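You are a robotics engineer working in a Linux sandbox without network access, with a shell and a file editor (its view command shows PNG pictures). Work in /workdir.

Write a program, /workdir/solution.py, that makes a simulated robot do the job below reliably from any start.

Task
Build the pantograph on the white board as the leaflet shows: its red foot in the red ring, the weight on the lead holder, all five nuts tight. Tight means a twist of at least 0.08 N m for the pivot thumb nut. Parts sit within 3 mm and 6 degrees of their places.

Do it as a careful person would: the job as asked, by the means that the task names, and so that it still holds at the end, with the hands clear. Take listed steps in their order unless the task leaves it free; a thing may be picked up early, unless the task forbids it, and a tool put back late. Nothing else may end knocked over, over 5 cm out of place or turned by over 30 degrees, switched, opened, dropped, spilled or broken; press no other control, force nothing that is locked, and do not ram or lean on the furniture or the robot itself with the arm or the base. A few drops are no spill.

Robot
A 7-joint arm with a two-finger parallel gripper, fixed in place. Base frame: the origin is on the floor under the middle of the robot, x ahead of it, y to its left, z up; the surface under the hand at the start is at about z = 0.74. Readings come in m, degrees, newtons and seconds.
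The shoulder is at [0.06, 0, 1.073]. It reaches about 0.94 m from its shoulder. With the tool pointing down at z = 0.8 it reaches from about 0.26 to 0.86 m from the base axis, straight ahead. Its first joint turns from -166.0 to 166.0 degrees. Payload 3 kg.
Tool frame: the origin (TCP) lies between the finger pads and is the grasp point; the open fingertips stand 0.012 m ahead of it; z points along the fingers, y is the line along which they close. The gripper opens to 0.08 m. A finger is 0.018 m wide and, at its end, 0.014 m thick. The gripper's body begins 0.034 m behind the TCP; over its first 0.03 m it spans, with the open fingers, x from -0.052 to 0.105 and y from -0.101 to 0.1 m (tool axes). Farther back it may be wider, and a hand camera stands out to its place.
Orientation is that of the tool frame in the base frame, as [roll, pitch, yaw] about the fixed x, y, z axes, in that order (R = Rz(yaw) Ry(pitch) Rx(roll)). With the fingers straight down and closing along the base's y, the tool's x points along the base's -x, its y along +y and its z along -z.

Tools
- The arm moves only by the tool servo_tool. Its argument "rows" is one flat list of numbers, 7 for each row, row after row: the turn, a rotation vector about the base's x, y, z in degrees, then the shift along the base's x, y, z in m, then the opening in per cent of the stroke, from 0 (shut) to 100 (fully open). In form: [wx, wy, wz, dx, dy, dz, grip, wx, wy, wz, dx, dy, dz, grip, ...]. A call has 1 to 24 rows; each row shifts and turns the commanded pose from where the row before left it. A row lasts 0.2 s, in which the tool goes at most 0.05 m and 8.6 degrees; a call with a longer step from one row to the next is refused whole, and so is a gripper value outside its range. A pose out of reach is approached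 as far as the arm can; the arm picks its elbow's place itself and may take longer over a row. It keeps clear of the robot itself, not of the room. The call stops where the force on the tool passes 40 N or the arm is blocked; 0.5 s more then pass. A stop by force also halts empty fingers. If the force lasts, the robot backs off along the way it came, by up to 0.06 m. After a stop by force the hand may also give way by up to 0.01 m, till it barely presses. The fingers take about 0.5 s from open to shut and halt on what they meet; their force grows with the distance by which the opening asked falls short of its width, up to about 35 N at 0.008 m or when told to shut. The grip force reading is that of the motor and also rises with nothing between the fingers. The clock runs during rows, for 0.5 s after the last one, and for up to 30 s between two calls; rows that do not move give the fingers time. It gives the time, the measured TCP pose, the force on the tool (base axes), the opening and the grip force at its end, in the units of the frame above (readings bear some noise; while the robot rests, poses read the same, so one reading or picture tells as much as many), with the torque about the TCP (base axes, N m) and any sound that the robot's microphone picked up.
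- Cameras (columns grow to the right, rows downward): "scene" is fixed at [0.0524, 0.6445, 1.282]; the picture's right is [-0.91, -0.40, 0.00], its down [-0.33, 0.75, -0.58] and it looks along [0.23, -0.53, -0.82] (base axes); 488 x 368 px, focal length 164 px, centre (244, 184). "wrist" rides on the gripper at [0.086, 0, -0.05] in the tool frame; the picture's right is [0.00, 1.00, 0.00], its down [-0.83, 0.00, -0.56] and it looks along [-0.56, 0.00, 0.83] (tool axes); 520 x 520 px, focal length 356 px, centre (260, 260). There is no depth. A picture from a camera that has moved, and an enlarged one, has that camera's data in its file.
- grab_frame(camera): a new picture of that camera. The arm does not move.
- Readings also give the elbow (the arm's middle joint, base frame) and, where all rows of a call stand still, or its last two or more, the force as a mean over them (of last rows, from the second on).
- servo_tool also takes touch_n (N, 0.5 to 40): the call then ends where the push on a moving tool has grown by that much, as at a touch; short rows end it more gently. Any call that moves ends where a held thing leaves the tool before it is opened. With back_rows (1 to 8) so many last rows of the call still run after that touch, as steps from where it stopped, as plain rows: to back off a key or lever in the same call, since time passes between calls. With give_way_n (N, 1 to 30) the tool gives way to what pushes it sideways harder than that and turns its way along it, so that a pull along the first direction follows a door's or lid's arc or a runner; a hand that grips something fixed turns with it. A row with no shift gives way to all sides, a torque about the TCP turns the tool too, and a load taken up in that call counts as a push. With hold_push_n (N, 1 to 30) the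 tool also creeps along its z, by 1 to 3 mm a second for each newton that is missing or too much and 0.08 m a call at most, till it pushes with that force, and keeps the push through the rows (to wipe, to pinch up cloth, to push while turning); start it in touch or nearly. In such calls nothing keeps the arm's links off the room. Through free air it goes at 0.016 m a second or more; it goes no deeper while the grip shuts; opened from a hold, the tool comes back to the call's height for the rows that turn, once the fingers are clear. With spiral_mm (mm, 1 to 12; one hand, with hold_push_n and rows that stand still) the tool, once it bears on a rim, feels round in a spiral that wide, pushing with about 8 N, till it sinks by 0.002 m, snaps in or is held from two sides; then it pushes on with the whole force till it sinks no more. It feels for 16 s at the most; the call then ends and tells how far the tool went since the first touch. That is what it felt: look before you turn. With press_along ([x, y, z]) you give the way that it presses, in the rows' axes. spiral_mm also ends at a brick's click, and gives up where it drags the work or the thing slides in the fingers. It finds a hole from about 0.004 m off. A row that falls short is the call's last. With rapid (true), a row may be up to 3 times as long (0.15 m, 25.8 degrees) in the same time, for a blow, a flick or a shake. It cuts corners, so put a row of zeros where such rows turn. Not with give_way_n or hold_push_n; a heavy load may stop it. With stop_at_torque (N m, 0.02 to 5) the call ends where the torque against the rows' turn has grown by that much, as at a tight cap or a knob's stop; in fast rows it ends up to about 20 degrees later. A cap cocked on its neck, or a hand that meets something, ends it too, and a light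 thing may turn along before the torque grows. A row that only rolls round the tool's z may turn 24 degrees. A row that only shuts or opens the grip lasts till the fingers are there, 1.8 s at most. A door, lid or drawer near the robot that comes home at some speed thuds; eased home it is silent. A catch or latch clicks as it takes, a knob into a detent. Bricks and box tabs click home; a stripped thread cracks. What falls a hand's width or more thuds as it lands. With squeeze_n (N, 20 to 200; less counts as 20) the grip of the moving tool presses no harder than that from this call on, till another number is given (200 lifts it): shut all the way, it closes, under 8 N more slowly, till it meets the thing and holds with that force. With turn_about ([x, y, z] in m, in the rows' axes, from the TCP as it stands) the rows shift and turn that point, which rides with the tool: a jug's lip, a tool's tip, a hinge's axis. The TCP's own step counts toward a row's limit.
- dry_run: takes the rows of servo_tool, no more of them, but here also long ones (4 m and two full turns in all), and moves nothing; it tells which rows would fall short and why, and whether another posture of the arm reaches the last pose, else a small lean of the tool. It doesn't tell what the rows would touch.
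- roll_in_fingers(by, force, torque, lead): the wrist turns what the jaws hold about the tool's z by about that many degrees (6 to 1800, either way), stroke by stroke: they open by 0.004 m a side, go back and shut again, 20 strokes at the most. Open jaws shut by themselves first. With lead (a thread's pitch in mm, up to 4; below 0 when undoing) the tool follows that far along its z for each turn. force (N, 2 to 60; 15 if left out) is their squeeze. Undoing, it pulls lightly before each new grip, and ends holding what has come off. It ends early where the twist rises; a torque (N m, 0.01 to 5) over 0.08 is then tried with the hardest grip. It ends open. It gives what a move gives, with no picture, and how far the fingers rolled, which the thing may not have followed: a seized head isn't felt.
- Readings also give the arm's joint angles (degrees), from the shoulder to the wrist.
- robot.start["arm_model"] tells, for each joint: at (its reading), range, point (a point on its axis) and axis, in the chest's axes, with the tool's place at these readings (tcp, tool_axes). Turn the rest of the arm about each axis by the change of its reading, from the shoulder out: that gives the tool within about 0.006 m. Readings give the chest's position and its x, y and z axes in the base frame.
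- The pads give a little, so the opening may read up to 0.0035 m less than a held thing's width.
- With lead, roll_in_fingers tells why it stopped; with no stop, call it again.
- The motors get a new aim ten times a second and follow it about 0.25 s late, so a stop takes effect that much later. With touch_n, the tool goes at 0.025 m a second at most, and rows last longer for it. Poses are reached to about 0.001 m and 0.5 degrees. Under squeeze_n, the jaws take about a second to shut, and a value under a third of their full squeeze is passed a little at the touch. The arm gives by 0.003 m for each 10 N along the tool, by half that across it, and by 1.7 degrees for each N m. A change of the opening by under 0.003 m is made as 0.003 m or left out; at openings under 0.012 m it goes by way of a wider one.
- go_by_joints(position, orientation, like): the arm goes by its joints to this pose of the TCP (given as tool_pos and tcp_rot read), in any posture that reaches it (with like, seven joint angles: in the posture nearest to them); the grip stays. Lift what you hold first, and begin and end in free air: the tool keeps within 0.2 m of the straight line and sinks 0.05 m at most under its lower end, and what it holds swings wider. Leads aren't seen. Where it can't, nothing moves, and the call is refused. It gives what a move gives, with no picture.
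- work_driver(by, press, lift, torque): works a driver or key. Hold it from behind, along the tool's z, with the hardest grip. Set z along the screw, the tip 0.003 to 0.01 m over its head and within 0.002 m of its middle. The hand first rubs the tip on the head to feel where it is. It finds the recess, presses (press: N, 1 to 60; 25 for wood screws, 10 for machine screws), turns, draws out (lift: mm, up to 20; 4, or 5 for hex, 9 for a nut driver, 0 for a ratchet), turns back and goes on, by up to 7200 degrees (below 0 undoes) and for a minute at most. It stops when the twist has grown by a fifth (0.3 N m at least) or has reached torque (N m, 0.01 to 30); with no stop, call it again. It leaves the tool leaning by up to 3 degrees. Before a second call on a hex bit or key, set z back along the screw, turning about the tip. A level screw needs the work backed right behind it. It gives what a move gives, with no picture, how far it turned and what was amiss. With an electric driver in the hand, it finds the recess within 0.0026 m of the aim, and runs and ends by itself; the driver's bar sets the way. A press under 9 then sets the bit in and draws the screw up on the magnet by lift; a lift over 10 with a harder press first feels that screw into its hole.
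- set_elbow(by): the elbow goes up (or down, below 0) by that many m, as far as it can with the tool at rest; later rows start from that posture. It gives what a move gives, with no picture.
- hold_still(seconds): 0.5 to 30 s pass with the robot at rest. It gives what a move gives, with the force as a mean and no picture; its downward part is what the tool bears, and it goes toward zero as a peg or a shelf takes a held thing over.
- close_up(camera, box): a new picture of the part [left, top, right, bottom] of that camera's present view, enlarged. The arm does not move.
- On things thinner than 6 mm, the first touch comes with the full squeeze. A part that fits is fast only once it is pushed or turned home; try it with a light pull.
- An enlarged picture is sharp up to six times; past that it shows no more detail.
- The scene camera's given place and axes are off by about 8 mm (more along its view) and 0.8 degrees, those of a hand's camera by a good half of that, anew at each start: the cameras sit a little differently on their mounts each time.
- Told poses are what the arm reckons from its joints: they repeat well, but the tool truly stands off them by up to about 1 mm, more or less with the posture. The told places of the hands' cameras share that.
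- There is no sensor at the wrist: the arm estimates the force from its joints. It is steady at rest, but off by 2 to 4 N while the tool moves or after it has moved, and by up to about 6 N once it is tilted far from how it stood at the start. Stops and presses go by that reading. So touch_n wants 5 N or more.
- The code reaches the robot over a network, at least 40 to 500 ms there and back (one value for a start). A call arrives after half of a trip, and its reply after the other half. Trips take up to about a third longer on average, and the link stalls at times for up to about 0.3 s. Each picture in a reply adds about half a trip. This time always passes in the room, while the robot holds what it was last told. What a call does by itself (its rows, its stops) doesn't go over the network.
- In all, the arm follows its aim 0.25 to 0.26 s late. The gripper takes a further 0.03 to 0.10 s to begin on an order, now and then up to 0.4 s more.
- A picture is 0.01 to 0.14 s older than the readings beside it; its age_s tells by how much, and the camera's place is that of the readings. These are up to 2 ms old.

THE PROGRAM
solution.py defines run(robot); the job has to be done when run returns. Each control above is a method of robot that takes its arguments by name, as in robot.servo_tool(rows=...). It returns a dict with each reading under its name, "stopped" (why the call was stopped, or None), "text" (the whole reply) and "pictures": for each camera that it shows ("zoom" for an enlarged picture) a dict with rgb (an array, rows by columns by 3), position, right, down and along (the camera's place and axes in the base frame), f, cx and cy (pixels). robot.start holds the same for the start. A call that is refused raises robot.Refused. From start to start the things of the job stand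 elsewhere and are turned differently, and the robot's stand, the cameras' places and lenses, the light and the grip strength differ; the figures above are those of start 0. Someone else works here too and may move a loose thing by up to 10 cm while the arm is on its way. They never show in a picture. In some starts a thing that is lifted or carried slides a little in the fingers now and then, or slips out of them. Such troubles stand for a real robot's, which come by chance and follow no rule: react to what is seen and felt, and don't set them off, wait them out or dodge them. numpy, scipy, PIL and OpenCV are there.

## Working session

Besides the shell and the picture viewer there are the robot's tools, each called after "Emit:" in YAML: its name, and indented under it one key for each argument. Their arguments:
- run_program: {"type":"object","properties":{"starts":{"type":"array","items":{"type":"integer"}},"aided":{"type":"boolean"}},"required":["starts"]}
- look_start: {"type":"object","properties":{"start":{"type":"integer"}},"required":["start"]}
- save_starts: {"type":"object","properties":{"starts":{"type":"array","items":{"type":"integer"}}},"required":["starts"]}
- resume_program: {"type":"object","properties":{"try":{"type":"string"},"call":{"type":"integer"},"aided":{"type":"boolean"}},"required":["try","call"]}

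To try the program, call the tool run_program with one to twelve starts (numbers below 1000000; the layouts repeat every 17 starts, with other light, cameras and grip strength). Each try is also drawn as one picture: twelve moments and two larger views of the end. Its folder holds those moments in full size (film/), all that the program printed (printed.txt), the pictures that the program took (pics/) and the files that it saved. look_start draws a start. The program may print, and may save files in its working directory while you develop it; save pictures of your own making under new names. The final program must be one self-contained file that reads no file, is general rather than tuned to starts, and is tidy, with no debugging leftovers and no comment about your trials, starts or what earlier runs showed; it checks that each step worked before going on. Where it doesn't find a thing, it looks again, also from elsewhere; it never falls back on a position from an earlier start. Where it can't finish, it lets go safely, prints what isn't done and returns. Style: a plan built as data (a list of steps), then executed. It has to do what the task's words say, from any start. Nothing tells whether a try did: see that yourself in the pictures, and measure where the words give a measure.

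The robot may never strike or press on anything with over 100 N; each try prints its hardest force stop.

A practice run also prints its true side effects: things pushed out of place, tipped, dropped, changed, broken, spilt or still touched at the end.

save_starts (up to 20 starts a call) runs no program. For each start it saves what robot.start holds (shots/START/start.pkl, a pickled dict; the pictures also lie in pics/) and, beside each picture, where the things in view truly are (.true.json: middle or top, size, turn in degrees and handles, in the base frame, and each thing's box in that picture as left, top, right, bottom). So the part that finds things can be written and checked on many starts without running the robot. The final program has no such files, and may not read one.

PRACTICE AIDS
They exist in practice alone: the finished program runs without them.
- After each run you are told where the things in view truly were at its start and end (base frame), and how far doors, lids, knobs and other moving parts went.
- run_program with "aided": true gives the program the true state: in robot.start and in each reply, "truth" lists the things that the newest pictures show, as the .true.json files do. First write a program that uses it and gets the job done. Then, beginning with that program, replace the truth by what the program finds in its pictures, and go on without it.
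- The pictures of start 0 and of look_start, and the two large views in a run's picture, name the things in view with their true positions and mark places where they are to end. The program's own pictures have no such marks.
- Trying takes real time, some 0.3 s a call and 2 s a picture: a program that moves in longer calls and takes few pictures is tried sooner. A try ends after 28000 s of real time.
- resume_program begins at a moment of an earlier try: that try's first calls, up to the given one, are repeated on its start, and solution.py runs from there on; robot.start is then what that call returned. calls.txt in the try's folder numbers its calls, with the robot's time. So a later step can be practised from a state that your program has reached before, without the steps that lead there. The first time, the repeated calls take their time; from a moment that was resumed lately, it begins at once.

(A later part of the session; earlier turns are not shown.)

```bash
cd /workdir && cat dev/src/a_head.py dev/src/b_arm.py
```

```text
"""Builds the pantograph kit on its drawing board, in the order of the leaflet.

Lengths are in mm and angles in degrees. Poses are 4 x 4 matrices in the kit frame: its origin is the
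middle of the white board's top, x runs from the post to the lead and y towards the leaflet.
"""
from collections import Counter
from contextlib import suppress
from dataclasses import dataclass
from functools import cached_property, lru_cache, partial

import cv2
import numpy as np
from scipy.optimize import least_squares
from scipy.spatial import cKDTree
from scipy.spatial.transform import Rotation

# ---------------------------------------------------------------------------------------------
# The kit
# ---------------------------------------------------------------------------------------------

TRAY_Z, TABLE_Z, WALL_X = -10.0, -19.0, -590.0
BOARD_HALF, TRAY_HALF = (195.0, 131.0), (430.0, 165.0)
TABLE_IN_BASE = 740.0
PITCH = 120.0
POST, RING, LEAD = np.array([-155.0, -75.0]), np.array([0.0, -75.0]), np.array([155.0, -75.0])
APEX = RING + [0.0, np.sqrt((2 * PITCH) ** 2 - 155.0 ** 2)]
LEFT, RIGHT = (POST + APEX) / 2, (APEX + LEAD) / 2
OUTLINE_HALF = 14.0
UP = np.array([0.0, 0.0, 1.0])


class Trouble(Exception):
    """A step did not work out."""


class BadHold(Trouble):
    """The part in the fingers has to be put down and taken anew."""


class Disturbed(Trouble):
    """What was built before is no longer as it should be."""


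# ---------------------------------------------------------------------------------------------
# Geometry
# ---------------------------------------------------------------------------------------------

def unit(v):
    v = np.asarray(v, float)
    return v / (np.linalg.norm(v, axis=-1, keepdims=True) + 1e-12)


def levelled(v):
    return unit(np.multiply(v, (1, 1, 0)))


def turn(vector):
    return Rotation.from_rotvec(np.asarray(vector, float), degrees=True).as_matrix()


def turn_of(matrix):
    return Rotation.from_matrix(matrix).as_rotvec(degrees=True)


def pose(position=(0, 0, 0), rotation=None):
    out = np.eye(4)
    out[:3, 3] = position
    if rotation is not None:
        out[:3, :3] = rotation
    return out


def flat_pose(xy, z, yaw=0.0):
    return pose([xy[0], xy[1], z], turn([0, 0, yaw]))


def inverse(frame):
    return pose(-frame[:3, :3].T @ frame[:3, 3], frame[:3, :3].T)


def apply(frame, points):
    return np.asarray(points, float) @ frame[:3, :3].T + frame[:3, 3]


def shifted(frame, offset):
    return pose(frame[:3, 3] + offset, frame[:3, :3])


def raised(frame, height):
    return shifted(frame, height * UP)


def nudged(frame, change):
    """The frame shifted, and turned about its own origin."""
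    return pose(frame[:3, 3] + change[:3, 3], change[:3, :3] @ frame[:3, :3])


def gap(start, end):
    return end[:3, 3] - start[:3, 3], turn_of(end[:3, :3] @ start[:3, :3].T)


def bearing(v):
    return float(np.degrees(np.arctan2(v[1], v[0])))


def towards(angle):
    return np.array([np.cos(np.radians(angle)), np.sin(np.radians(angle)), 0.0])


def wrap(angle, low=-180.0):
    return (angle - low) % 360.0 + low


def angle_between(a, b):
    return float(np.degrees(np.arccos(np.clip(unit(a) @ unit(b), -1, 1))))


def hand_rotation(heading, lean=0.0):
    """Fingers down, camera looking towards heading; a positive lean lifts the camera's side."""
    return turn([0, 0, heading]) @ turn([0, lean, 0]) @ np.diag([-1.0, 1.0, -1.0])


def heading_of(frame):
    return bearing(frame[:3, 1]) - 90.0


def floor_at(points):
    """Height of the board, the tray or the table under these points."""
    x, y = np.abs(np.asarray(points)[..., 0]), np.abs(np.asarray(points)[..., 1])
    on_tray = np.where((x <= TRAY_HALF[0]) & (y <= TRAY_HALF[1]), TRAY_Z, TABLE_Z)
    return np.where((x <= BOARD_HALF[0]) & (y <= BOARD_HALF[1]), 0.0, on_tray)


# ---------------------------------------------------------------------------------------------
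# The arm and its camera
# ---------------------------------------------------------------------------------------------

def camera_pose(picture):
    axes = np.array([picture["right"], picture["down"], picture["along"]]).T
    return pose(1000 * np.array(picture["position"]), Rotation.from_matrix(axes).as_matrix())


def tool_pose(reply):
    rotation = Rotation.from_euler("xyz", reply["tcp_rot"], degrees=True).as_matrix()
    return pose(1000 * np.array(reply["tool_pos"]), rotation)


class View:
    """A picture, with the poses of the camera and the tool that took it."""

    def __init__(self, picture, camera, tool):
        self.rgb = np.asarray(picture["rgb"])
        self.focal = picture["f"]
        self.centre = np.array([picture["cx"], picture["cy"]]) - 0.5
        self.told = camera_pose(picture)
        self.camera, self.tool = camera, tool
        self.opening = 80.0
        self.blockers, self.fields, self.smoothed = [], {}, {}

    @cached_property
    def log(self):
        return np.log(self.rgb.astype(np.float32) + 12.0)

    def smooth(self, blur):
        blur = round(float(blur) * 2) / 2
        if blur not in self.smoothed:
            self.smoothed[blur] = cv2.GaussianBlur(colour_boost(self.log), (0, 0), blur)
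        return self.smoothed[blur]

    @property
    def eye(self):
        return self.camera[:3, 3]

    def project(self, points):
        local = (np.asarray(points, float) - self.eye) @ self.camera[:3, :3]
        return local[..., :2] / np.maximum(local[..., 2:], 1.0) * self.focal + self.centre

    def inside(self, pixels, margin=2):
        size = np.array(self.rgb.shape[1::-1])
        return ((pixels >= margin) & (pixels <= size - 1 - margin)).all(-1)

    def behind_fingers(self, points):
        """Whether a finger lies on the line of sight to each point."""
        back = inverse(self.tool)
        eye, rays = apply(back, self.eye), apply(back, points)
        rays = rays - eye + 1e-9
        half, hidden = self.opening / 2, False
        for side in (-1, 1):
            for inner, outer, wide, top, tip in FINGER_BOXES:
                a = (np.array([-wide - 1, side * (half + inner - 0.5), top]) - eye) / rays
                b = (np.array([wide + 1, side * (half + outer + 2), tip + 1]) - eye) / rays
                enter, leave = np.minimum(a, b).max(-1), np.maximum(a, b).min(-1)
                hidden = hidden | ((enter < leave) & (enter < 1))
        return hidden

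    def behind_blockers(self, points):
        hidden = np.zeros(len(points), bool)
        for shape, place in self.blockers:
            back = inverse(place)
            hidden |= shape.hides(apply(back, self.eye), apply(back, points), -0.5)
        return hidden

    def sees(self, points, margin=2):
        points = np.asarray(points, float)
        shown = np.array(self.inside(self.project(points), margin))
        shown[shown] = ~self.behind_fingers(points[shown])
        return shown


def sample(image, pixels):
    grid = np.asarray(pixels, np.float32)
    flat = grid.reshape(grid.shape[0], -1, 2)
    values = cv2.remap(image, flat[..., 0], flat[..., 1], cv2.INTER_LINEAR, borderMode=cv2.BORDER_REPLICATE)
    return values.reshape(grid.shape[:-1] + image.shape[2:])


# A finger as boxes: inner and outer face from the pad, half width, upper and lower end along the tool's z.
FINGER_BOXES = [(0.0, 14.0, 9.0, -10.0, 12.0), (5.0, 27.0, 11.0, -40.0, -6.0)]
FINGERTIP = 12.0
SHOULDER = np.array([60.0, 0.0, 1073.0])
FLANGE = np.array([0.0, 0.0, -210.0])
WRIST_RANGE = (270.0, 704.0)


class Arm:
    """Moves the tool in the kit frame and takes pictures with the hand camera."""

    def __init__(self, robot):
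        self.robot = robot
        self.reply = robot.start
        self.measured = tool_pose(robot.start)
        self.bias = np.eye(4)
        self.commanded = self.measured.copy()
        self.opening = 1000 * robot.start["gripper_width"]
        picture = robot.start["pictures"]["wrist"]
        self.mount = inverse(self.measured) @ camera_pose(picture)
        self.lens = picture
        self.correction = np.eye(4)
        self.kit = pose([0, 0, TABLE_IN_BASE - TABLE_Z])

    @property
    def tool(self):
        return inverse(self.kit) @ self.measured

    @property
    def aim(self):
        return inverse(self.kit) @ self.commanded

    @property
    def width(self):
        return 1000 * self.reply["gripper_width"]

    @property
    def camera_in_tool(self):
        return self.mount @ self.correction

    def outward(self, point):
        """The heading that points from the shoulder to this point."""
        return bearing(np.asarray(point)[:2] - apply(inverse(self.kit), SHOULDER)[:2])

    def wrist_turn(self, tool):
        """How far the hand is turned from pointing outward, within the range of the last joint."""
        return wrap(heading_of(tool) - self.outward(apply(tool, FLANGE)), -135.0)

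    def reaches(self, tool, slack=0.0):
        along, flange = tool[:3, 2], apply(tool, FLANGE) - apply(inverse(self.kit), SHOULDER)
        wrist = np.linalg.norm(flange - 88 * unit(flange - (flange @ along) * along))
        return WRIST_RANGE[0] - slack < wrist < WRIST_RANGE[1] + slack

    def call(self, control, **arguments):
        self.reply = getattr(self.robot, control)(**arguments)
        self.measured = nudged(tool_pose(self.reply), self.bias)
        trace(control, arguments, self.reply)  #DBG
        return self.reply

    def between(self, start, end, step, step_turn=8.0):
        """Poses from start to end, turning the way that the wrist's range allows."""
        wound = -self.reply["joint angles"][6]
        change = self.wrist_turn(end) - wound - wrap(self.wrist_turn(start) - wound)
        sweep = (wrap(self.outward(apply(end, FLANGE)) - self.outward(apply(start, FLANGE)))
                 + (wrap(change) if abs(wrap(change)) < 20 else change))
        rest = turn_of(turn([0, 0, -sweep]) @ end[:3, :3] @ start[:3, :3].T)
        shift = end[:3, 3] - start[:3, 3]
        count = int(max(1, np.ceil(np.linalg.norm(shift) / step),
                        np.ceil((abs(sweep) + np.linalg.norm(rest)) / step_turn)))
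        return [pose(start[:3, 3] + s * shift, turn([0, 0, s * sweep]) @ turn(s * rest) @ start[:3, :3])
                for s in np.arange(1, count + 1) / count]

    def follow(self, poses, **options):
        """Runs through the poses, a row each. Returns why the robot stopped, or None."""
        for first in range(0, len(poses), 24):
            rows, way = [], [self.commanded] + [self.kit @ target for target in poses[first:first + 24]]
            for shift, twist in map(gap, way, way[1:]):
                rows += [*twist, *shift / 1000, min(100.0, self.opening / 0.8)]
            stopped = self.call("servo_tool", rows=[float(v) for v in rows], **options)["stopped"]
            self.commanded = self.measured.copy() if stopped else way[-1]
            if stopped:
                return stopped
        self.settle(0.3)
        return None

    def settle(self, share):
        """Draws the reckoned command towards the measured pose, which scatters about the true command."""
        shift, twist = gap(self.commanded, self.measured)
        if np.linalg.norm(shift) > 4 or np.linalg.norm(twist) > 2:
            share = 1.0
        self.commanded = nudged(self.commanded, pose(share * shift, turn(share * twist)))

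    def move(self, *targets, step=40.0, **options):
        poses, start = [], self.aim
        for target in targets:
            poses += self.between(start, target, step)
            start = target
        return self.follow(poses, **options)

    def grip(self, opening, **options):
        self.opening = opening
        self.follow([self.aim], **options)

    def wind(self, to, opening, push=0.0, step=22.0, **options):
        """Sets the fingers, sinks by the push and rolls about the vertical to this turn of the wrist."""
        start, self.opening = self.aim, opening
        sweep = to - self.wrist_turn(start)
        return self.follow([start] + [nudged(start, pose(-push * UP, turn(angle * UP)))
                                      for angle in np.linspace(0, sweep, int(abs(sweep) / step) + 2)], **options)

    def unscrew(self, pitch):
        self.call("roll_in_fingers", by=-1800, force=15, torque=0.3, lead=-pitch)
        self.commanded, self.opening = self.measured.copy(), self.width

    @property
    def swivel(self):
        """How far the upper arm is rolled out of its usual posture."""
        return abs(self.reply["joint angles"][2])

    def lift_elbow(self):
        if self.swivel > 30:
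            self.call("set_elbow", by=0.2)
            self.settle(0.3)

    def untwist(self):
        """Goes by the joints to the usual posture for the tool's present pose."""
        position = self.reply["tool_pos"]
        like = [bearing(1000 * np.array(position) - SHOULDER), 20, 0, 110, 0, 60, self.reply["joint angles"][6]]
        with suppress(self.robot.Refused):
            self.call("go_by_joints", position=position, orientation=self.reply["tcp_rot"], like=like)
            self.settle(1.0)

    def foresee(self, tool):
        """A stand-in view that tells what the camera would have in sight with the tool there."""
        view = View(self.lens, tool @ self.camera_in_tool, tool)
        view.opening = self.width
        return view

    def view_of(self, picture):
        """The picture as a view. Its camera data tell the tool's pose best, so the readings are tied to them."""
        tool = camera_pose(picture) @ inverse(self.mount)
        shift, twist = gap(self.measured, tool)
        change = pose(shift, turn(twist))
        self.bias, self.commanded, self.measured = nudged(self.bias, change), nudged(self.commanded, change), tool
        told = inverse(self.kit) @ camera_pose(picture)
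        view = View(picture, told @ self.correction, told @ inverse(self.mount))
        view.opening = self.width
        return view

    def photo(self, points=None, border=0.0):
        """A picture of the whole view, or one enlarged on these points and a border round them."""
        if points is not None:
            whole, points = self.foresee(self.tool), np.atleast_2d(points)
            pixels = whole.project(points)
            grow = border * whole.focal / ((points - whole.eye) @ whole.camera[:3, 2]).clip(30)[:, None]
            size = whole.rgb.shape[0]
            low, high = (pixels - 1.2 * grow).min(0).clip(0, size), (pixels + 1.2 * grow).max(0).clip(0, size)
            side = int(max(size / 6 + 1, (high - low).max()))
            if side < 0.9 * size:
                left, top = (int(v) for v in ((low + high - side) / 2).clip(0, size - side))
                reply = self.robot.close_up(camera="wrist", box=[left, top, left + side, top + side])
                return self.view_of(reply["pictures"]["zoom"])
        return self.view_of(self.robot.grab_frame(camera="wrist")["pictures"]["wrist"])

    def looking(self, point, distance, heading, lean):
        """The tool pose whose camera has the point in mid-picture."""
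        rotation = hand_rotation(heading, lean)
        return pose(np.asarray(point) - rotation @ apply(self.camera_in_tool, (0, 0, distance)), rotation)
```

```bash
cd /workdir && cat dev/src/i_work.py | sed -n 1,300p
```

```text
# ---------------------------------------------------------------------------------------------
# Moving, looking at parts and taking them
# ---------------------------------------------------------------------------------------------

TRAY_ENDS = [(-320, 70), (-320, -90), (320, -90), (320, 70)]
FULL_SQUEEZE, LIGHT_SQUEEZE = 200, 25
WHOLE_KIT = [(-400, -130), (-400, 90), (-150, 50), (-150, -110), (150, -110), (150, 50), (400, 90), (400, -130)]


class Handler:
    """Handles one loose part at a time."""

    def __init__(self, robot):
        self.arm, self.bench = Arm(robot), Bench()
        self.held, self.hold, self.held_width, self.taken_from, self.taken_with = None, None, None, None, None
        self.pads_aside, self.barred = 0.0, []

    # -- Moving ---------------------------------------------------------------------------------

    def clearance(self, tool, obstacles):
        free = room(tool, hand_boxes(self.arm.opening), obstacles).min()
        return min(free, room(tool @ self.hold, self.held.shape.boxes(), obstacles).min()) if self.held else free

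    def check_hold(self, stopped=None):
        """Raises if the fingers have lost their part, which is then looked for under them."""
        if self.held and (abs(self.arm.width - self.held_width) > 4.5 or "left" in (stopped or "")):
            part, self.held = self.held, None
            part.place = self.arm.tool @ self.hold
            part.place = raised(part.place, floor_at(part.middle) + part.shape.top / 2 - part.middle[2])
            part.score = JUST_HANDLED
            raise Trouble(f"the {part.shape.name} is not in the fingers")

    def go(self, *targets, **options):
        """A move that has to arrive, with whatever is held."""
        stopped = self.arm.move(*targets, **options)
        self.check_hold(stopped)
        shift, twist = gap(self.arm.tool, targets[-1])
        if stopped or np.linalg.norm(shift) > 5 or np.linalg.norm(twist) > 3:
            self.barred.append(targets[-1])
            raise Trouble(f"the hand did not get there: {stopped or 'out of reach'}")

    def rise(self, height, step=10.0):
        self.check_hold(self.arm.move(raised(self.arm.aim, height), step=step))

    def lower(self, tool, touch):
        """Goes down to the pose till it touches. Returns how far above the pose it ends."""
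        stopped = self.arm.move(tool, step=3.0, touch_n=touch)
        self.check_hold(stopped)
        return self.arm.tool[2, 3] - tool[2, 3] if stopped else 0.0

    def travel(self, goal):
        """Goes up, across and down, no higher than it takes to clear everything."""
        start, obstacles = self.arm.aim, self.bench.obstacles(self.held)
        for lift in (0, 10, 20, 35, 55, 80, 120, 180, 260):
            level = min(start[2, 3], goal[2, 3]) + lift
            first, last = (raised(tool, max(0.0, level - tool[2, 3])) for tool in (start, goal))
            straight = self.arm.between(first, last, 15.0, 4.0)
            bulges = np.sin(np.pi * np.arange(1, len(straight) + 1) / len(straight))
            for inward in (0, 60, 130, -60):
                way = [shifted(tool, -inward * bulge * towards(self.arm.outward(tool[:3, 3])))
                       for tool, bulge in zip(straight, bulges)]
                if all(self.arm.reaches(tool, 12) and self.clearance(tool, obstacles) > 10 for tool in [first] + way):
                    if first[2, 3] > start[2, 3] + 1:
                        self.go(first, step=25.0)
                    self.go(*way[::-2][::-1])
                    if last[2, 3] > goal[2, 3] + 1:
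                        self.go(goal, step=15.0)
                    return
        raise Trouble("there is no free way for the hand")

    def look(self, point, distance, leans, avoid=(), border=None, part=None):
        """A picture of the point from the first viewpoint that has room and shows the part, if there is one.

        The hand is turned well away from the headings to avoid.
        """
        arm, obstacles = self.arm, self.bench.obstacles()
        blockers = self.bench.in_front_of(part) if part else []
        if arm.swivel > 80:
            self.travel(pose((0, -60, 300), hand_rotation(arm.outward((0, -60)))))
            arm.untwist()

        def hindrance(tool):
            view = arm.foresee(tool)
            view.blockers = blockers
            hidden = view.behind_blockers(apply(part.place, part.shape.core())).mean() if part else 0
            return round(3 * hidden) + 3 * any(np.linalg.norm(gap(tool, other)[0]) < 40 for other in self.barred)

        headings = [arm.outward(point) + swing for swing in (0, 45, -45, 90, -85, 135, 180)]
        headings = [h for h in headings if all(abs(wrap(h - other)) > 50 for other in avoid)]
        headings.sort(key=lambda h: abs(arm.wrist_turn(pose(point, hand_rotation(h))) - arm.wrist_turn(arm.aim)))
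        for tool in sorted((arm.looking(point, distance + farther, heading, lean)
                            for farther in (0, 40, 90) for lean in leans for heading in headings), key=hindrance):
            if arm.reaches(tool) and self.clearance(tool, obstacles) > 15:
                self.travel(tool)
                arm.lift_elbow()
                view = arm.photo() if border is None else arm.photo(point, border)
                view.blockers = blockers
                return view
        raise Trouble("there is no viewpoint within reach")

    def look_down_on(self, part):
        self.arm.grip(80.0)
        return self.look(part.middle, 170 + 0.5 * part.shape.size, (30, 20, 10, 0, -10), part=part)

    def look_aside(self, part, first):
        """A close view of the part that goes with the first: across a bar, or from another side of a round part."""
        yaw, size = bearing(part.place[:3, 0]), part.shape.size
        avoid = [yaw, yaw + 180] if part.shape.slabs else [heading_of(first.tool)]
        views = [first, self.look(part.middle, 140 + 0.4 * size, (0, 12, -10, 24, -22), avoid, 0.5 * size + 25, part)]
        first.blockers = views[1].blockers
        return views

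    def standing_off(self, tool, offset, obstacles):
        """The pose shifted along its own axes, or as near to that as there is room and reach."""
        for share in (1.0, 0.5, 0.0):
            for lift in range(0, 61, 6):
                goal = raised(tool @ pose(np.multiply(offset, (share, share, 1))), lift)
                if self.arm.reaches(goal) and self.clearance(goal, obstacles) > 10:
                    return goal
        return raised(tool, 45)

    def home_in(self, tool):
        """Goes to the pose, and once more if the arm misses it by more than it usually does."""
        for _ in range(3):
            self.go(tool, step=12.0)
            shift, twist = gap(self.arm.tool, tool)
            if np.linalg.norm(shift[:2]) < 0.7 and abs(twist[2]) < 0.35:
                break

    def get_clear(self):
        """Rises clear of everything; empty fingers open first."""
        if not self.held and self.arm.width < 60:
            self.arm.grip(max(self.arm.width + 6, 20.0))
        if self.arm.tool[2, 3] < 100:
            self.rise(110 - self.arm.tool[2, 3])

    # -- Finding --------------------------------------------------------------------------------

    def survey(self, centres):
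        self.arm.grip(80.0)
        views = [self.look(np.array([*centre, TRAY_Z]), 330, (28, 18, 8, -4)) for centre in centres]
        if self.bench.tone is None:
            self.bench.tone = tray_tone(views)
        self.bench.take_stock(views)
        print("stock", [(p.shape.name, round(p.score, 1), *p.middle[:2].round().astype(int).tolist()) for p in self.bench.parts if not p.fitted], file=_log)  #DBG

    def find(self, shape):
        """A loose part of this shape, measured from close by. Looks ever farther round where none is at hand."""
        bench = self.bench
        last = max(bench.loose(shape), key=bench.merit, default=None)
        nearby = [last.middle[:2] + [0, y] for y in (-40, 40)] if last else TRAY_ENDS
        for centres, least in (((), 0.2), (nearby, 0.2), (WHOLE_KIT, 0.2), (TRAY_ENDS, -np.inf)):
            if centres:
                self.survey(centres)
            for _ in range(len(bench.loose(shape)) + 1):
                part = max(bench.loose(shape), key=bench.merit, default=None)
                part = part and bench.merit(part) > least and self.inspect(part)
                if part:
                    return part
        raise Trouble(f"no {shape.name} was found")

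    def inspect(self, expected):
        """Looks at a part from two sides. Returns it as it lies now, or None."""
        shape, bench = expected.shape, self.bench
        above = self.look_down_on(expected)
        above.blockers = [(part.shape, part.place) for part in bench.parts if part.fitted]
        bench.parts.remove(expected)
        bench.take_stock([above], [s for s in STOCK if s is shape or not s.slabs])
        near = [p for p in bench.loose(shape) if np.linalg.norm((p.middle - expected.middle)[:2]) < 130]
        part = max(near, key=lambda p: min(bench.merit(p), 1.2) - p.distance(expected) / 100, default=expected)
        views = self.look_aside(part, above)
        if shape.slabs:
            part.place, fit = fit_bar(views, shape, part.middle, bearing(part.place[:3, 0]), bench.tone)
        else:
            part.place, fit = fit_round(views, shape, part.place, bench.tone)
        report("inspect", part, fit, views)  #DBG
        if fit < (0.5 if near and not shape.slabs else 0.58) or bench.is_double(part):
            bench.dismiss(part)
            return None
        bench.confirm(part)
        return part

    # -- Taking and letting go ------------------------------------------------------------------

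    def reach_for(self, part, grasp):
        """Looks at the part once more, and lowers the open fingers round it."""
        arm, shape = self.arm, part.shape
        hold = inverse(grasp.tool) @ part.place
        arm.grip(grasp.opening)
        self.travel(self.standing_off(grasp.tool, (-50, 0, -70), self.bench.obstacles()))
        arm.lift_elbow()
        view = arm.photo(apply(part.place, shape.hull(20.0)), 8)
        view.blockers = self.bench.in_front_of(part)
        place, fit = locate_near([view], shape, part.place, (4, 4, 0), [2, 2, 0.3, 0.2, 0.2, 1])
        report("before grasp", Part(shape, place), fit, [view], part.place)  #DBG
        if share_shown(view, shape, place) > 0.2:
            if fit < 0.45:
                raise Trouble(f"the {shape.name} is no longer where it was")
            part.place = place
        tool = above_floor(part.place @ inverse(hold) @ pose((0, -self.pads_aside, 0)), grasp.opening)
        self.travel(raised(tool, 40 if shape is HOLDER else 25))
        self.home_in(raised(tool, 14))
        if self.lower(tool, 8) > 1.5:
            raise Trouble(f"the fingers met something beside the {shape.name}")

    def take(self, part, grasp):
        arm, shape = self.arm, part.shape
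        self.reach_for(part, grasp)
        arm.grip(0.0, squeeze_n=FULL_SQUEEZE)
        self.held, self.held_width, self.hold = part, grasp.width, inverse(arm.tool) @ part.place
        self.taken_from, self.taken_with = part.place, arm.tool
        self.check_hold()
        if np.any(grasp.way_out):
            self.check_hold(arm.move(shifted(arm.aim, grasp.way_out + 0.5 * UP), step=3.0, touch_n=6))
            self.taken_from, self.taken_with = arm.tool @ self.hold, arm.tool
        self.rise(45 if shape is HOLDER else 18, 6.0)
        if grasp.width == shape.width:
            self.hold = centred(shape, self.hold)
            self.look_in_hand()
            if not shape.slabs:
                self.pads_aside = float(np.clip(apply(self.hold, shape.middle)[1], -2.5, 2.5))

    def look_in_hand(self):
        """Measures how the part sits in the fingers. Returns by how many degrees it has turned there."""
        shape, before = self.held.shape, self.hold
        view = self.arm.photo(apply(self.arm.tool @ before, shape.hull(20.0)), 10)
        place, fit = locate_in_hand(view, shape, before)
        report("in hand", Part(shape, place), fit, [view], view.tool @ before)  #DBG
        if fit < 0.5:
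            raise BadHold(f"the {shape.name} is not seen in the fingers")
        self.hold = squared(shape, inverse(view.tool) @ place)
        return angle_between(before[:3, 2], self.hold[:3, 2])

    def let_go(self):
        part, self.held = self.held, None
        part.place, part.score = self.arm.tool @ self.hold, JUST_HANDLED
        self.arm.grip(self.held_width + 8)
        self.rise(45)

    def put_down(self, tool):
        self.travel(raised(tool, 45 if self.held.shape is HOLDER else 18))
        self.lower(tool, 6)
        self.let_go()

    def put_back(self):
        """Puts down what is held: a small part in a free place, any other where it was taken."""
        if not self.held:
            return
        arm, part, obstacles = self.arm, self.held, self.bench.obstacles(self.held)
        if part.shape in DISCS:
            options = set_downs(arm, part.shape, free_places(arm, part, obstacles), self.hold)
        else:
            options = [(above_floor(raised(self.taken_from @ inverse(self.hold), 0.5), self.held_width + 8), 0.0)]
        tool = best_of(arm, options, self.held_width + 8, obstacles)[1]
        self.put_down(self.taken_with if tool is None else tool)

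    def put_down_here(self):
        if self.held:
            self.lower(raised(self.arm.aim, TABLE_Z - self.arm.aim[2, 3]), 6)
            self.let_go()

    def draw_out(self, part):
        """Presses the closed fingertips on a part that they cannot get round, and draws it into the open."""
        arm = self.arm
        grasp = None if part.shape.slabs else rake(arm, part, self.bench.obstacles(part))
        if grasp is None:
            self.bench.dismissed.append(part)
            raise Trouble(f"the hand has no room to take the {part.shape.name}")
        print("RAKE", part.shape.name, grasp.tool[:3, 3].round(), np.round(grasp.way_out), file=_log)  #DBG
        self.reach_for(part, grasp)
        arm.follow([arm.aim] * 4 + arm.between(arm.aim, shifted(arm.aim, grasp.way_out), 4.0), hold_push_n=6)
        arm.settle(1.0)
        self.rise(45)
        part.place, part.score = shifted(part.place, grasp.way_out), JUST_HANDLED

    def restage(self, part):
        """Moves a part to a free place within easy reach, and turns it as near to upright as the hand can."""
        arm, obstacles = self.arm, self.bench.obstacles(part)
        endings = partial(set_downs, arm, part.shape, free_places(arm, part, obstacles))
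        grasp = choose_grasp(arm, self.bench, part, grasps(part, LEANS, any_way=True), endings)
        if grasp is None:
            return self.draw_out(part)
        print("RESTAGE", part.shape.name, grasp.width, round(angle_between(grasp.tool[:3, 2], -UP)), np.round(grasp.way_out), file=_log)  #DBG
        self.take(part, grasp)
        tool = best_of(arm, endings(self.hold), grasp.width + 8, obstacles)[1]
        if tool is None:
            raise BadHold(f"the hand has no room to put the {part.shape.name} down")
        self.put_down(tool)


# ---------------------------------------------------------------------------------------------
# Fitting parts and checking the work
# ---------------------------------------------------------------------------------------------

THREAD_PITCH, TIGHT = 1.0, 0.12
STROKE_FROM, STROKE_TO = 190.0, -85.0


class Builder(Handler):
    """Fits the parts and keeps track of the steps that are done."""
```

```bash
cd /workdir && cat dev/src/i_work.py | sed -n 301,600p; cat dev/src/j_run.py
```

```text
    def __init__(self, robot):
        super().__init__(robot)
        self.placed, self.begun, self.misses, self.nut_sightings = {}, set(), 0, []

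    def find_seated(self, step):
        """The part that is on the step's seats, as seen from two sides, or None."""
        shape, part = step.shape, Part(step.shape, raised(step.goal(), 2))
        views = self.look_aside(part, self.look_down_on(part))
        for view in views:
            view.blockers = [(other.shape, other.place) for other in self.placed.values()]
        if shape.slabs:
            part.place = locate_near(views, shape, part.place, (4, 4, 2), [3, 3, 3, 0.5, 2, 1], range(-2, 3))[0]
        else:
            part.place = locate_near(views, shape, part.place, (8, 8, 3), [5, 5, 4, 0.5, 0.5, 1])[0]
        fit = trust(views, shape, part.place, self.bench.tone)
        report("find seated", part, fit, views)  #DBG
        if fit < 0.58 or not step.carries(part):
            return None
        self.bench.confirm(part)
        return part

    def fetch(self, step):
        """Returns a part for the step: held so that it can be fitted, or else found on its seat."""
        shape, goal = step.shape, raised(step.goal(), step.drop)
        seated = step in self.begun and self.find_seated(step)
        for _ in range(6):
            part = seated or self.find(shape)
            if shape is not NUT and step.carries(part):
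                return part
            leans = LEANS if shape is not NUT else (0,) * (part.tilt < 5)
            grasp = choose_grasp(self.arm, self.bench, part, grasps(part, leans), partial(placings, shape, goal))
            if grasp:
                (self.reach_for if step.carries(part) else self.take)(part, grasp)
                return part
            if step.carries(part):
                break
            self.restage(part)
        raise Trouble(f"the {shape.name} cannot be taken as it lies")

    def seat_viewpoints(self, step, tool):
        """Two poses near this one from which the step's seats show past the fingers and the held part."""
        obstacles = self.bench.obstacles(self.held)
        if not step.shape.slabs:
            return [self.standing_off(tool, (x, 0, z - step.travel), obstacles) for x, z in ((-50, -45), (0, -22))]

        def merit(there):
            view = self.arm.foresee(there)
            view.blockers = [(step.shape, there @ self.hold)]
            shares = [share_shown(view, step.seat, flat_pose(xy, 0)) for xy in step.sites]
            return min(shares) + np.mean(shares) - np.linalg.norm(gap(tool, there)[0]) / 300

        return [max((self.standing_off(tool, (x, side * y, -45), obstacles) for x in (0, -30, 30) for y in (32, 46, 60)),
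                    key=merit) for side in (1, -1)]

    def measure_seats(self, step, tool):
        """Where the step's seats truly are, seen from near the pose that the part goes on from."""
        views, found = [], []
        for viewpoint in self.seat_viewpoints(step, tool):
            self.travel(viewpoint)
            if not views:
                self.arm.lift_elbow()
            views.append(self.arm.photo([[*xy, step.seat.middle[2]] for xy in step.sites], 22))
            views[-1].blockers = [(step.shape, views[-1].tool @ self.hold)]
        for xy in step.sites:
            place, fit = locate_near(views, step.seat, flat_pose(xy, 0), (10, 10, 0), [6, 6, 0.4, 0.3, 0.3, 0.1])
            report("seat", Part(step.seat, place), fit, views, flat_pose(xy, 0))  #DBG
            found.append(apply(place, step.seat.middle)[:2])
            if fit < 0.4:
                raise Disturbed(f"the {step.seat.name} is not seen in its place")
        if len(found) == 2 and abs(np.linalg.norm(found[1] - found[0]) - PITCH) > 3:
            raise Disturbed("the studs do not stand as far apart as the holes")
        return found

    def goal_for(self, step, seats):
        """The part's pose on these seats. The short pale bar is aimed so that the long dark one will span both studs."""
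        if step.shape is not SHORT_PALE:
            return step.goal(seats)
        apex = next(apply(p.place, (2 * PITCH, 0, 0))[:2] for p in self.placed.values() if p.shape is LONG_PALE)
        spread = np.degrees(np.arccos(min(1.0, np.linalg.norm(apex - seats[0]) / 2 / PITCH)))
        return flat_pose(seats[0], step.height, bearing(apex - seats[0]) - spread)

    def put_on(self, step):
        """Lowers the held part onto its seats. Returns the pose that it is to end in."""
        shape, obstacles = step.shape, self.bench.obstacles(self.held)
        nominal = raised(step.goal(), step.enough / 2)
        options = placings(shape, nominal, self.hold)
        if shape is NUT:
            options = [(tool, abs(self.arm.wrist_turn(tool) - 130) / 30) for tool, _ in options]
        tool = best_of(self.arm, options, shape.width + 8, obstacles)[1]
        if tool is None:
            raise BadHold(f"the hand has no room to fit the {shape.name}")
        turned = inverse(nominal) @ tool @ self.hold
        self.begun.add(step)
        goal = self.goal_for(step, self.measure_seats(step, tool)) @ turned
        for _ in range(3):
            self.travel(raised(goal @ inverse(self.hold), step.travel + 12))
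            if self.look_in_hand() < 3:
                break
        tool = shifted(goal @ inverse(self.hold), 1.2 * (self.misses > 1) * towards(137.5 * self.misses))
        if (angle_between(tool[:3, 2], -UP) > shape.most_lean + 0.5
                or room(raised(tool, step.enough / 2), hand_boxes(shape.width), obstacles).min() <= 0):
            raise BadHold(f"the {shape.name} has slid in the fingers")
        self.home_in(raised(tool, step.travel + 3))
        report_hover(self, goal)  #DBG
        short = step.drop + self.lower(raised(tool, step.drop), 6)
        print("lowered", round(short, 2), file=_log)  #DBG
        if short > step.enough or (shape.slabs and self.look_in_hand() > 1.5):
            self.misses += 1
            self.rise(step.travel + 12, 5.0)
            self.look_in_hand()
            raise Trouble(f"the {shape.name} did not go onto the {step.seat.name}")
        return goal

    def measure_seated(self, part, goal):
        """How far off its goal's height the part's first end or its middle is; endless if it is not seen there."""
        shape = part.shape
        views = [self.arm.photo(apply(goal, shape.hull(20.0)), 10)]
        if shape.slabs or shape is HOLDER:
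            self.arm.grip(80.0)
            avoid = [heading_of(views[0].tool)] * (shape is HOLDER)
            views.append(self.look(part.middle, 130 + np.ptp(shape.hull()[:, 0]) / 2.5, (30, 20, 10, 0)[len(avoid) * 3:],
                                   avoid, 0.5 * np.ptp(shape.hull(), axis=0).max() + 15))
        for view in views:
            view.blockers = self.bench.in_front_of(part)
        if shape.slabs:
            place, fit = locate_near(views, shape, goal, (3, 3, 3), [2, 2, 3, 0.5, 2, 1], (-1, 0, 1))
        else:
            place, fit = locate_near(views, shape, raised(goal, 2.8), (2.5, 2.5, 3.3), [1.2, 1.2, 4, 0.5, 0.5, 1])
        report("seated", Part(shape, place), fit, views, goal)  #DBG
        if fit < 0.45:
            return np.inf
        part.place = place
        heights = strays(shape, place, goal)[:, 2]
        return max(abs(heights[0]), abs(heights.mean()))

    def start_thread(self):
        """Turns the held nut about its own axis while it bears lightly on the stud."""
        arm, part = self.arm, self.held
        start, nut = arm.aim, (arm.aim @ self.hold)[:3, 3]
        arm.follow([pose(nut - (0.6 + THREAD_PITCH * angle / 360) * UP, turn(-angle * UP)) @ pose(-nut) @ start
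                    for angle in np.arange(0, arm.wrist_turn(start) - STROKE_TO, 7.5)], squeeze_n=LIGHT_SQUEEZE)
        self.check_hold()
        part.place, part.score, self.held = arm.tool @ self.hold, JUST_HANDLED, None

    def sight_nut(self, nut, home):
        """The hand's heading and the nut's place, both as complex numbers, and how far the nut stands over its home."""
        height = self.measure_seated(nut, flat_pose(nut.middle, home))
        if height == np.inf:
            raise Disturbed("the nut is not seen on its stud")
        return complex(*towards(heading_of(self.arm.tool))[:2]), complex(*nut.middle[:2]), height

    def straddle(self, nut, home):
        """Opens, winds the wrist back and centres the fingers on the nut. Returns how far it stands over its home.

        The nut is sighted before and after. What it seems to move by is the camera's error, which turns with the wrist.
        """
        arm = self.arm
        arm.grip(NUT.width + 11)
        first_heading, first_place, _ = self.sight_nut(nut, home)
        arm.wind(STROKE_FROM, NUT.width + 11, push=-0.8)
        heading, place, height = self.sight_nut(nut, home)
        self.nut_sightings.append((heading - first_heading, place - first_place))
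        turns, shifts = np.array(self.nut_sightings[-10:]).T
        place -= heading * (turns.conj() @ shifts) / (turns.conj() @ turns + 0.5)
        print("bias", np.round((turns.conj() @ shifts) / (turns.conj() @ turns + 0.5), 2), np.round(shifts[-1] / (turns[-1] + 1e-6), 2), file=_log)  #DBG
        tips = home + max(height - 0.5, 0.0) + 4.5
        self.home_in(pose([place.real, place.imag, tips + FINGERTIP], hand_rotation(heading_of(arm.aim))))
        return height

    def turn_nut(self, to, step, torque, push=0.0):
        """Grips the nut and rolls the wrist on to this turn. Returns whether the nut resisted on the way."""
        arm = self.arm
        stopped = arm.wind(to, 0.0, push, step, squeeze_n=LIGHT_SQUEEZE, stop_at_torque=torque)
        if abs(arm.width - NUT.width) > 4.5 or "torque" not in (stopped or "torque"):
            arm.grip(arm.width + 4)
            self.rise(30)
            raise Disturbed("the fingers lost the nut")
        return bool(stopped)

    def feels_tight(self):
        """Turns the nut on slowly, and tells whether it bore the twist twice in a row.

        The twist is what opening the fingers takes off the wrist. They roll only a little way past the stop,
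        as pads that slide over the nut's corners turn it back.
        """
        arm, twists = self.arm, [0.0]
        for _ in range(4):
            if not self.turn_nut(arm.wrist_turn(arm.aim) - 60, 3.0, TIGHT + 0.01):
                break
            arm.wind(arm.wrist_turn(arm.aim) - 4, 0.0, step=2.0)
            loaded = arm.reply["ft_torque"][2]
            arm.grip(NUT.width + 11)
            twists.append(loaded - arm.reply["ft_torque"][2])
            print("twist", round(twists[-1], 2), "h", round(heading_of(arm.tool), 1), file=_log)  #DBG
            if min(twists[-2:]) > TIGHT:
                return True
            arm.wind(arm.wrist_turn(arm.aim) + 14, NUT.width + 11)
        return False

    def tighten(self, nut, home):
        """Runs the nut down its stud till it is felt to be tight. One that stays high up is taken off again."""
        arm, resisted = self.arm, False
        for stroke in range(24):
            height = self.straddle(nut, home)
            print("stroke", stroke, round(height, 2), file=_log)  #DBG
            firm = resisted and self.feels_tight()
            if firm and height < 2.4:
                report_tight(self, nut)  #DBG
                return self.rise(45)
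            if firm or (stroke > 12 and height > 2.4):
                break
            resisted = self.turn_nut(STROKE_TO, 22.0, TIGHT + 0.04, 0.8) or height < 1.5
        for _ in range(3):
            arm.unscrew(THREAD_PITCH)
            if abs(arm.width - NUT.width) < 4.5:
                arm.opening = 0.0
                self.held, self.held_width = nut, NUT.width
                self.hold = pose((0, 0, arm.tool[2, 3] - home - 4.5), hand_rotation(0))
                self.rise(18, 6.0)
                self.look_in_hand()
                break
        raise Disturbed("the nut did not run down its thread")

    def fit(self, step):
        part = self.held or self.fetch(step)
        goal = self.put_on(step) if self.held else step.goal([part.middle[:2]])
        if step.shape is NUT:
            if self.held:
                self.start_thread()
            self.tighten(part, step.height)
        elif self.held:
            self.let_go()
            if self.measure_seated(part, goal) > 2.8:
                raise Trouble(f"the {part.shape.name} is not seated")
        part.fitted, self.placed[step], self.misses = True, part, 0

    # -- Checking -------------------------------------------------------------------------------

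    def look_over(self):
        """Measures the fitted parts against the printed outline. Raises if one has left its place."""
        arm = self.arm
        arm.grip(80.0)
        whole = self.look(np.array([0.0, 0.0, 10.0]), 310, (30, 20, 10, 0), [0, 180])
        whole.blockers = [(part.shape, part.place) for part in self.placed.values()]
        before = arm.kit
        if not follow_board(arm, whole):
            raise Trouble("the board's outline is not seen")
        print("registered", (inverse(before) @ arm.kit)[:3, 3].round(2), file=_log)  #DBG
        for step, part in list(self.placed.items()):
            shape = part.shape
            pinned = any(other.height > step.height and part.covers(xy, 6) for other in self.placed for xy in other.sites)
            if shape is WASHER and pinned:
                continue
            view = whole if shape.slabs else arm.photo(part.outside, 12)
            view.blockers = [(p.shape, p.place) for p in self.placed.values() if p is not part]
            expected = raised(part.place, step.height - part.place[2, 3])
            place, fit = locate_near([view], shape, expected, (7, 7, 0), [4, 4, 0.3, 0.2, 0.2, 3],
                                     np.arange(-3, 3.1, 0.5) if shape.slabs else (0,))
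            report("review", Part(shape, place), fit, [view], step.goal())  #DBG
            if fit > 0.4:
                part.place = place
            elif shape is not NUT:
                if not pinned:
                    part.fitted, part.score = False, JUST_HANDLED
                    del self.placed[step]
                raise Trouble(f"the {shape.name} is not seen in its place")

    def square_up(self, part, goal):
        """Closes the fingers on a fitted bar where it ought to lie, which swings it there."""
        grasp = choose_grasp(self.arm, self.bench, part, squeezes(Part(part.shape, goal)))
        if grasp is None:
            raise Trouble(f"the hand has no room to set the {part.shape.name} straight")
        self.reach_for(part, grasp)
        for opening in [*np.linspace(grasp.opening, grasp.width + 0.5, 6)[1:], grasp.opening]:
            self.arm.grip(opening)
        self.rise(45)

    def review(self, slack):
        """Sees that all is in place, and swings the bars onto their outline where the play lets them lie beside it."""
        for _ in range(5):
            self.look_over()
            aside = {step: np.abs(strays(step.shape, part.place, step.goal())[:, 1]).max()
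                     for step, part in self.placed.items() if step.shape.slabs}
            print("aside", np.round(list(aside.values()), 2), file=_log)  #DBG
            step = next((step for step in aside if aside[step] > slack), None)
            if step is None:
                return
            self.square_up(self.placed[step], step.goal())
            slack = min(slack + 0.3, 2.6)
        raise Trouble("the bars do not come to lie on their outline")


# ---------------------------------------------------------------------------------------------
# The plan
# ---------------------------------------------------------------------------------------------

@dataclass(frozen=True, eq=False)
class Fit:
    """A step that puts one part in its place."""
    name: str
    shape: Shape
    seat: Shape           # what the part goes onto
    sites: tuple          # where its one or two seats stand
    height: float         # of its underside once it is home
    travel: float         # how far it slides down its seats
    enough: float         # how near to home the hand has to bring it
    drop: float = 0.3     # how far above home it is let go
    yaw: float = 0.0      # where a bar with one seat points

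    def goal(self, seats=None):
        """The part's pose on seats that stand at these places."""
        seats = self.sites if seats is None else seats
        if len(seats) == 1:
            return flat_pose(seats[0], self.height, self.yaw)
        along = unit(seats[1] - seats[0])
        return flat_pose((seats[0] + seats[1] - PITCH * along) / 2, self.height, bearing(along))

    def carries(self, part):
        """Whether the part is on this step's seats; a nut may be anywhere on its thread."""
        off = np.abs(strays(self.shape, part.place, self.goal()))
        aside = [2, 4] if self.shape.slabs and len(self.sites) == 1 else 8 if self.shape is NUT else 5
        return ((np.linalg.norm(off[:, :2], axis=1) < aside).all()
                and off[:, 2].max() < (self.enough if self.shape is NUT else 2.8))

    def is_done(self, builder):
        return self in builder.placed

    def carry_out(self, builder):
        builder.fit(self)


@dataclass(eq=False)
class Check:
    """A step that looks the work over and sets the bars straight."""
    name: str
    slack: float          # how far a bar's end may lie beside its place
    passed: bool = False

    def is_done(self, builder):
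        return self.passed

    def carry_out(self, builder):
        builder.review(self.slack)
        self.passed = True


def make_plan():
    studs = {"left": LEFT, "top": APEX, "right": RIGHT, "red": RING}
    slant = bearing(APEX - POST)
    return [
        Fit("long pale bar on the post", LONG_PALE, POST_SEAT, (POST,), 8, 12, 8, yaw=slant),
        Fit("short pale bar with its red foot in the ring", SHORT_PALE, RING_SEAT, (RING,), 8, 4, 2.2, yaw=slant),
        *[Fit(f"washer on the {name} stud", WASHER, BARE_STUD, (xy,), 15, 16, 12, 5.0) for name, xy in studs.items()],
        Fit("long dark bar on the top and right studs", LONG_DARK, WASHER_STUD, (APEX, RIGHT), 19, 12, 8),
        Fit("short dark bar on the left and red studs", SHORT_DARK, WASHER_STUD, (LEFT, RING), 19, 12, 8),
        Fit("nut tight on the post", NUT, POST_TIP, (POST,), 15, 5, 6.5),
        *[Fit(f"nut tight on the {name} stud", NUT, STUD_TIP, (xy,), 26, 5, 6.5) for name, xy in studs.items()],
        Check("bars straight on their outline", 1.3),
        Fit("lead holder in the sleeve", HOLDER, SLEEVE, (LEAD,), 0, 37, 12, 1.0),
        Fit("weight on the lead holder", WEIGHT, HOLDER_TOP, (LEAD,), 57.5, 22.5, 14, 1.0),
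        Check("everything in its place", 2.2),
    ]


ATTEMPTS = 10


def execute(builder, plan):
    """Takes the first step that is not done, till none is left. After a trouble it first puts things in order."""
    failures, trouble = Counter(), None
    while step := next((step for step in plan if not step.is_done(builder)), None):
        if failures[step] == ATTEMPTS:
            raise Trouble(f"{ATTEMPTS} attempts failed")
        print("STEP", step.name, file=_log)  #DBG
        try:
            if trouble:
                builder.get_clear()
                stuck = isinstance(trouble, Disturbed) or failures[step] % 4 == 3
                if stuck or isinstance(trouble, BadHold):
                    builder.put_back()
                if stuck and builder.placed:
                    builder.review(1.5)
            step.carry_out(builder)
            trouble = None
        except (Trouble, ValueError, builder.arm.robot.Refused) as error:
            import traceback; isinstance(error, ValueError) and traceback.print_exc()  #DBG
            print(f"{step.name}: {error}")
            print("TROUBLE", error, file=_log)  #DBG
            trouble = error
            failures[step] += 1


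def run(robot):
    builder, plan = Builder(robot), make_plan()
    spy(robot, builder)  #DBG
    try:
        measure_board(builder.arm)
        builder.survey(TRAY_ENDS)
        execute(builder, plan)
    except (Trouble, robot.Refused) as trouble:
        print("Giving up:", trouble)
    finally:
        for step in plan:
            if not step.is_done(builder):
                print("Not done:", step.name)
                break  #DBG
        for action in (builder.put_back, builder.put_down_here, builder.get_clear):
            with suppress(Trouble, robot.Refused):
                action()
```

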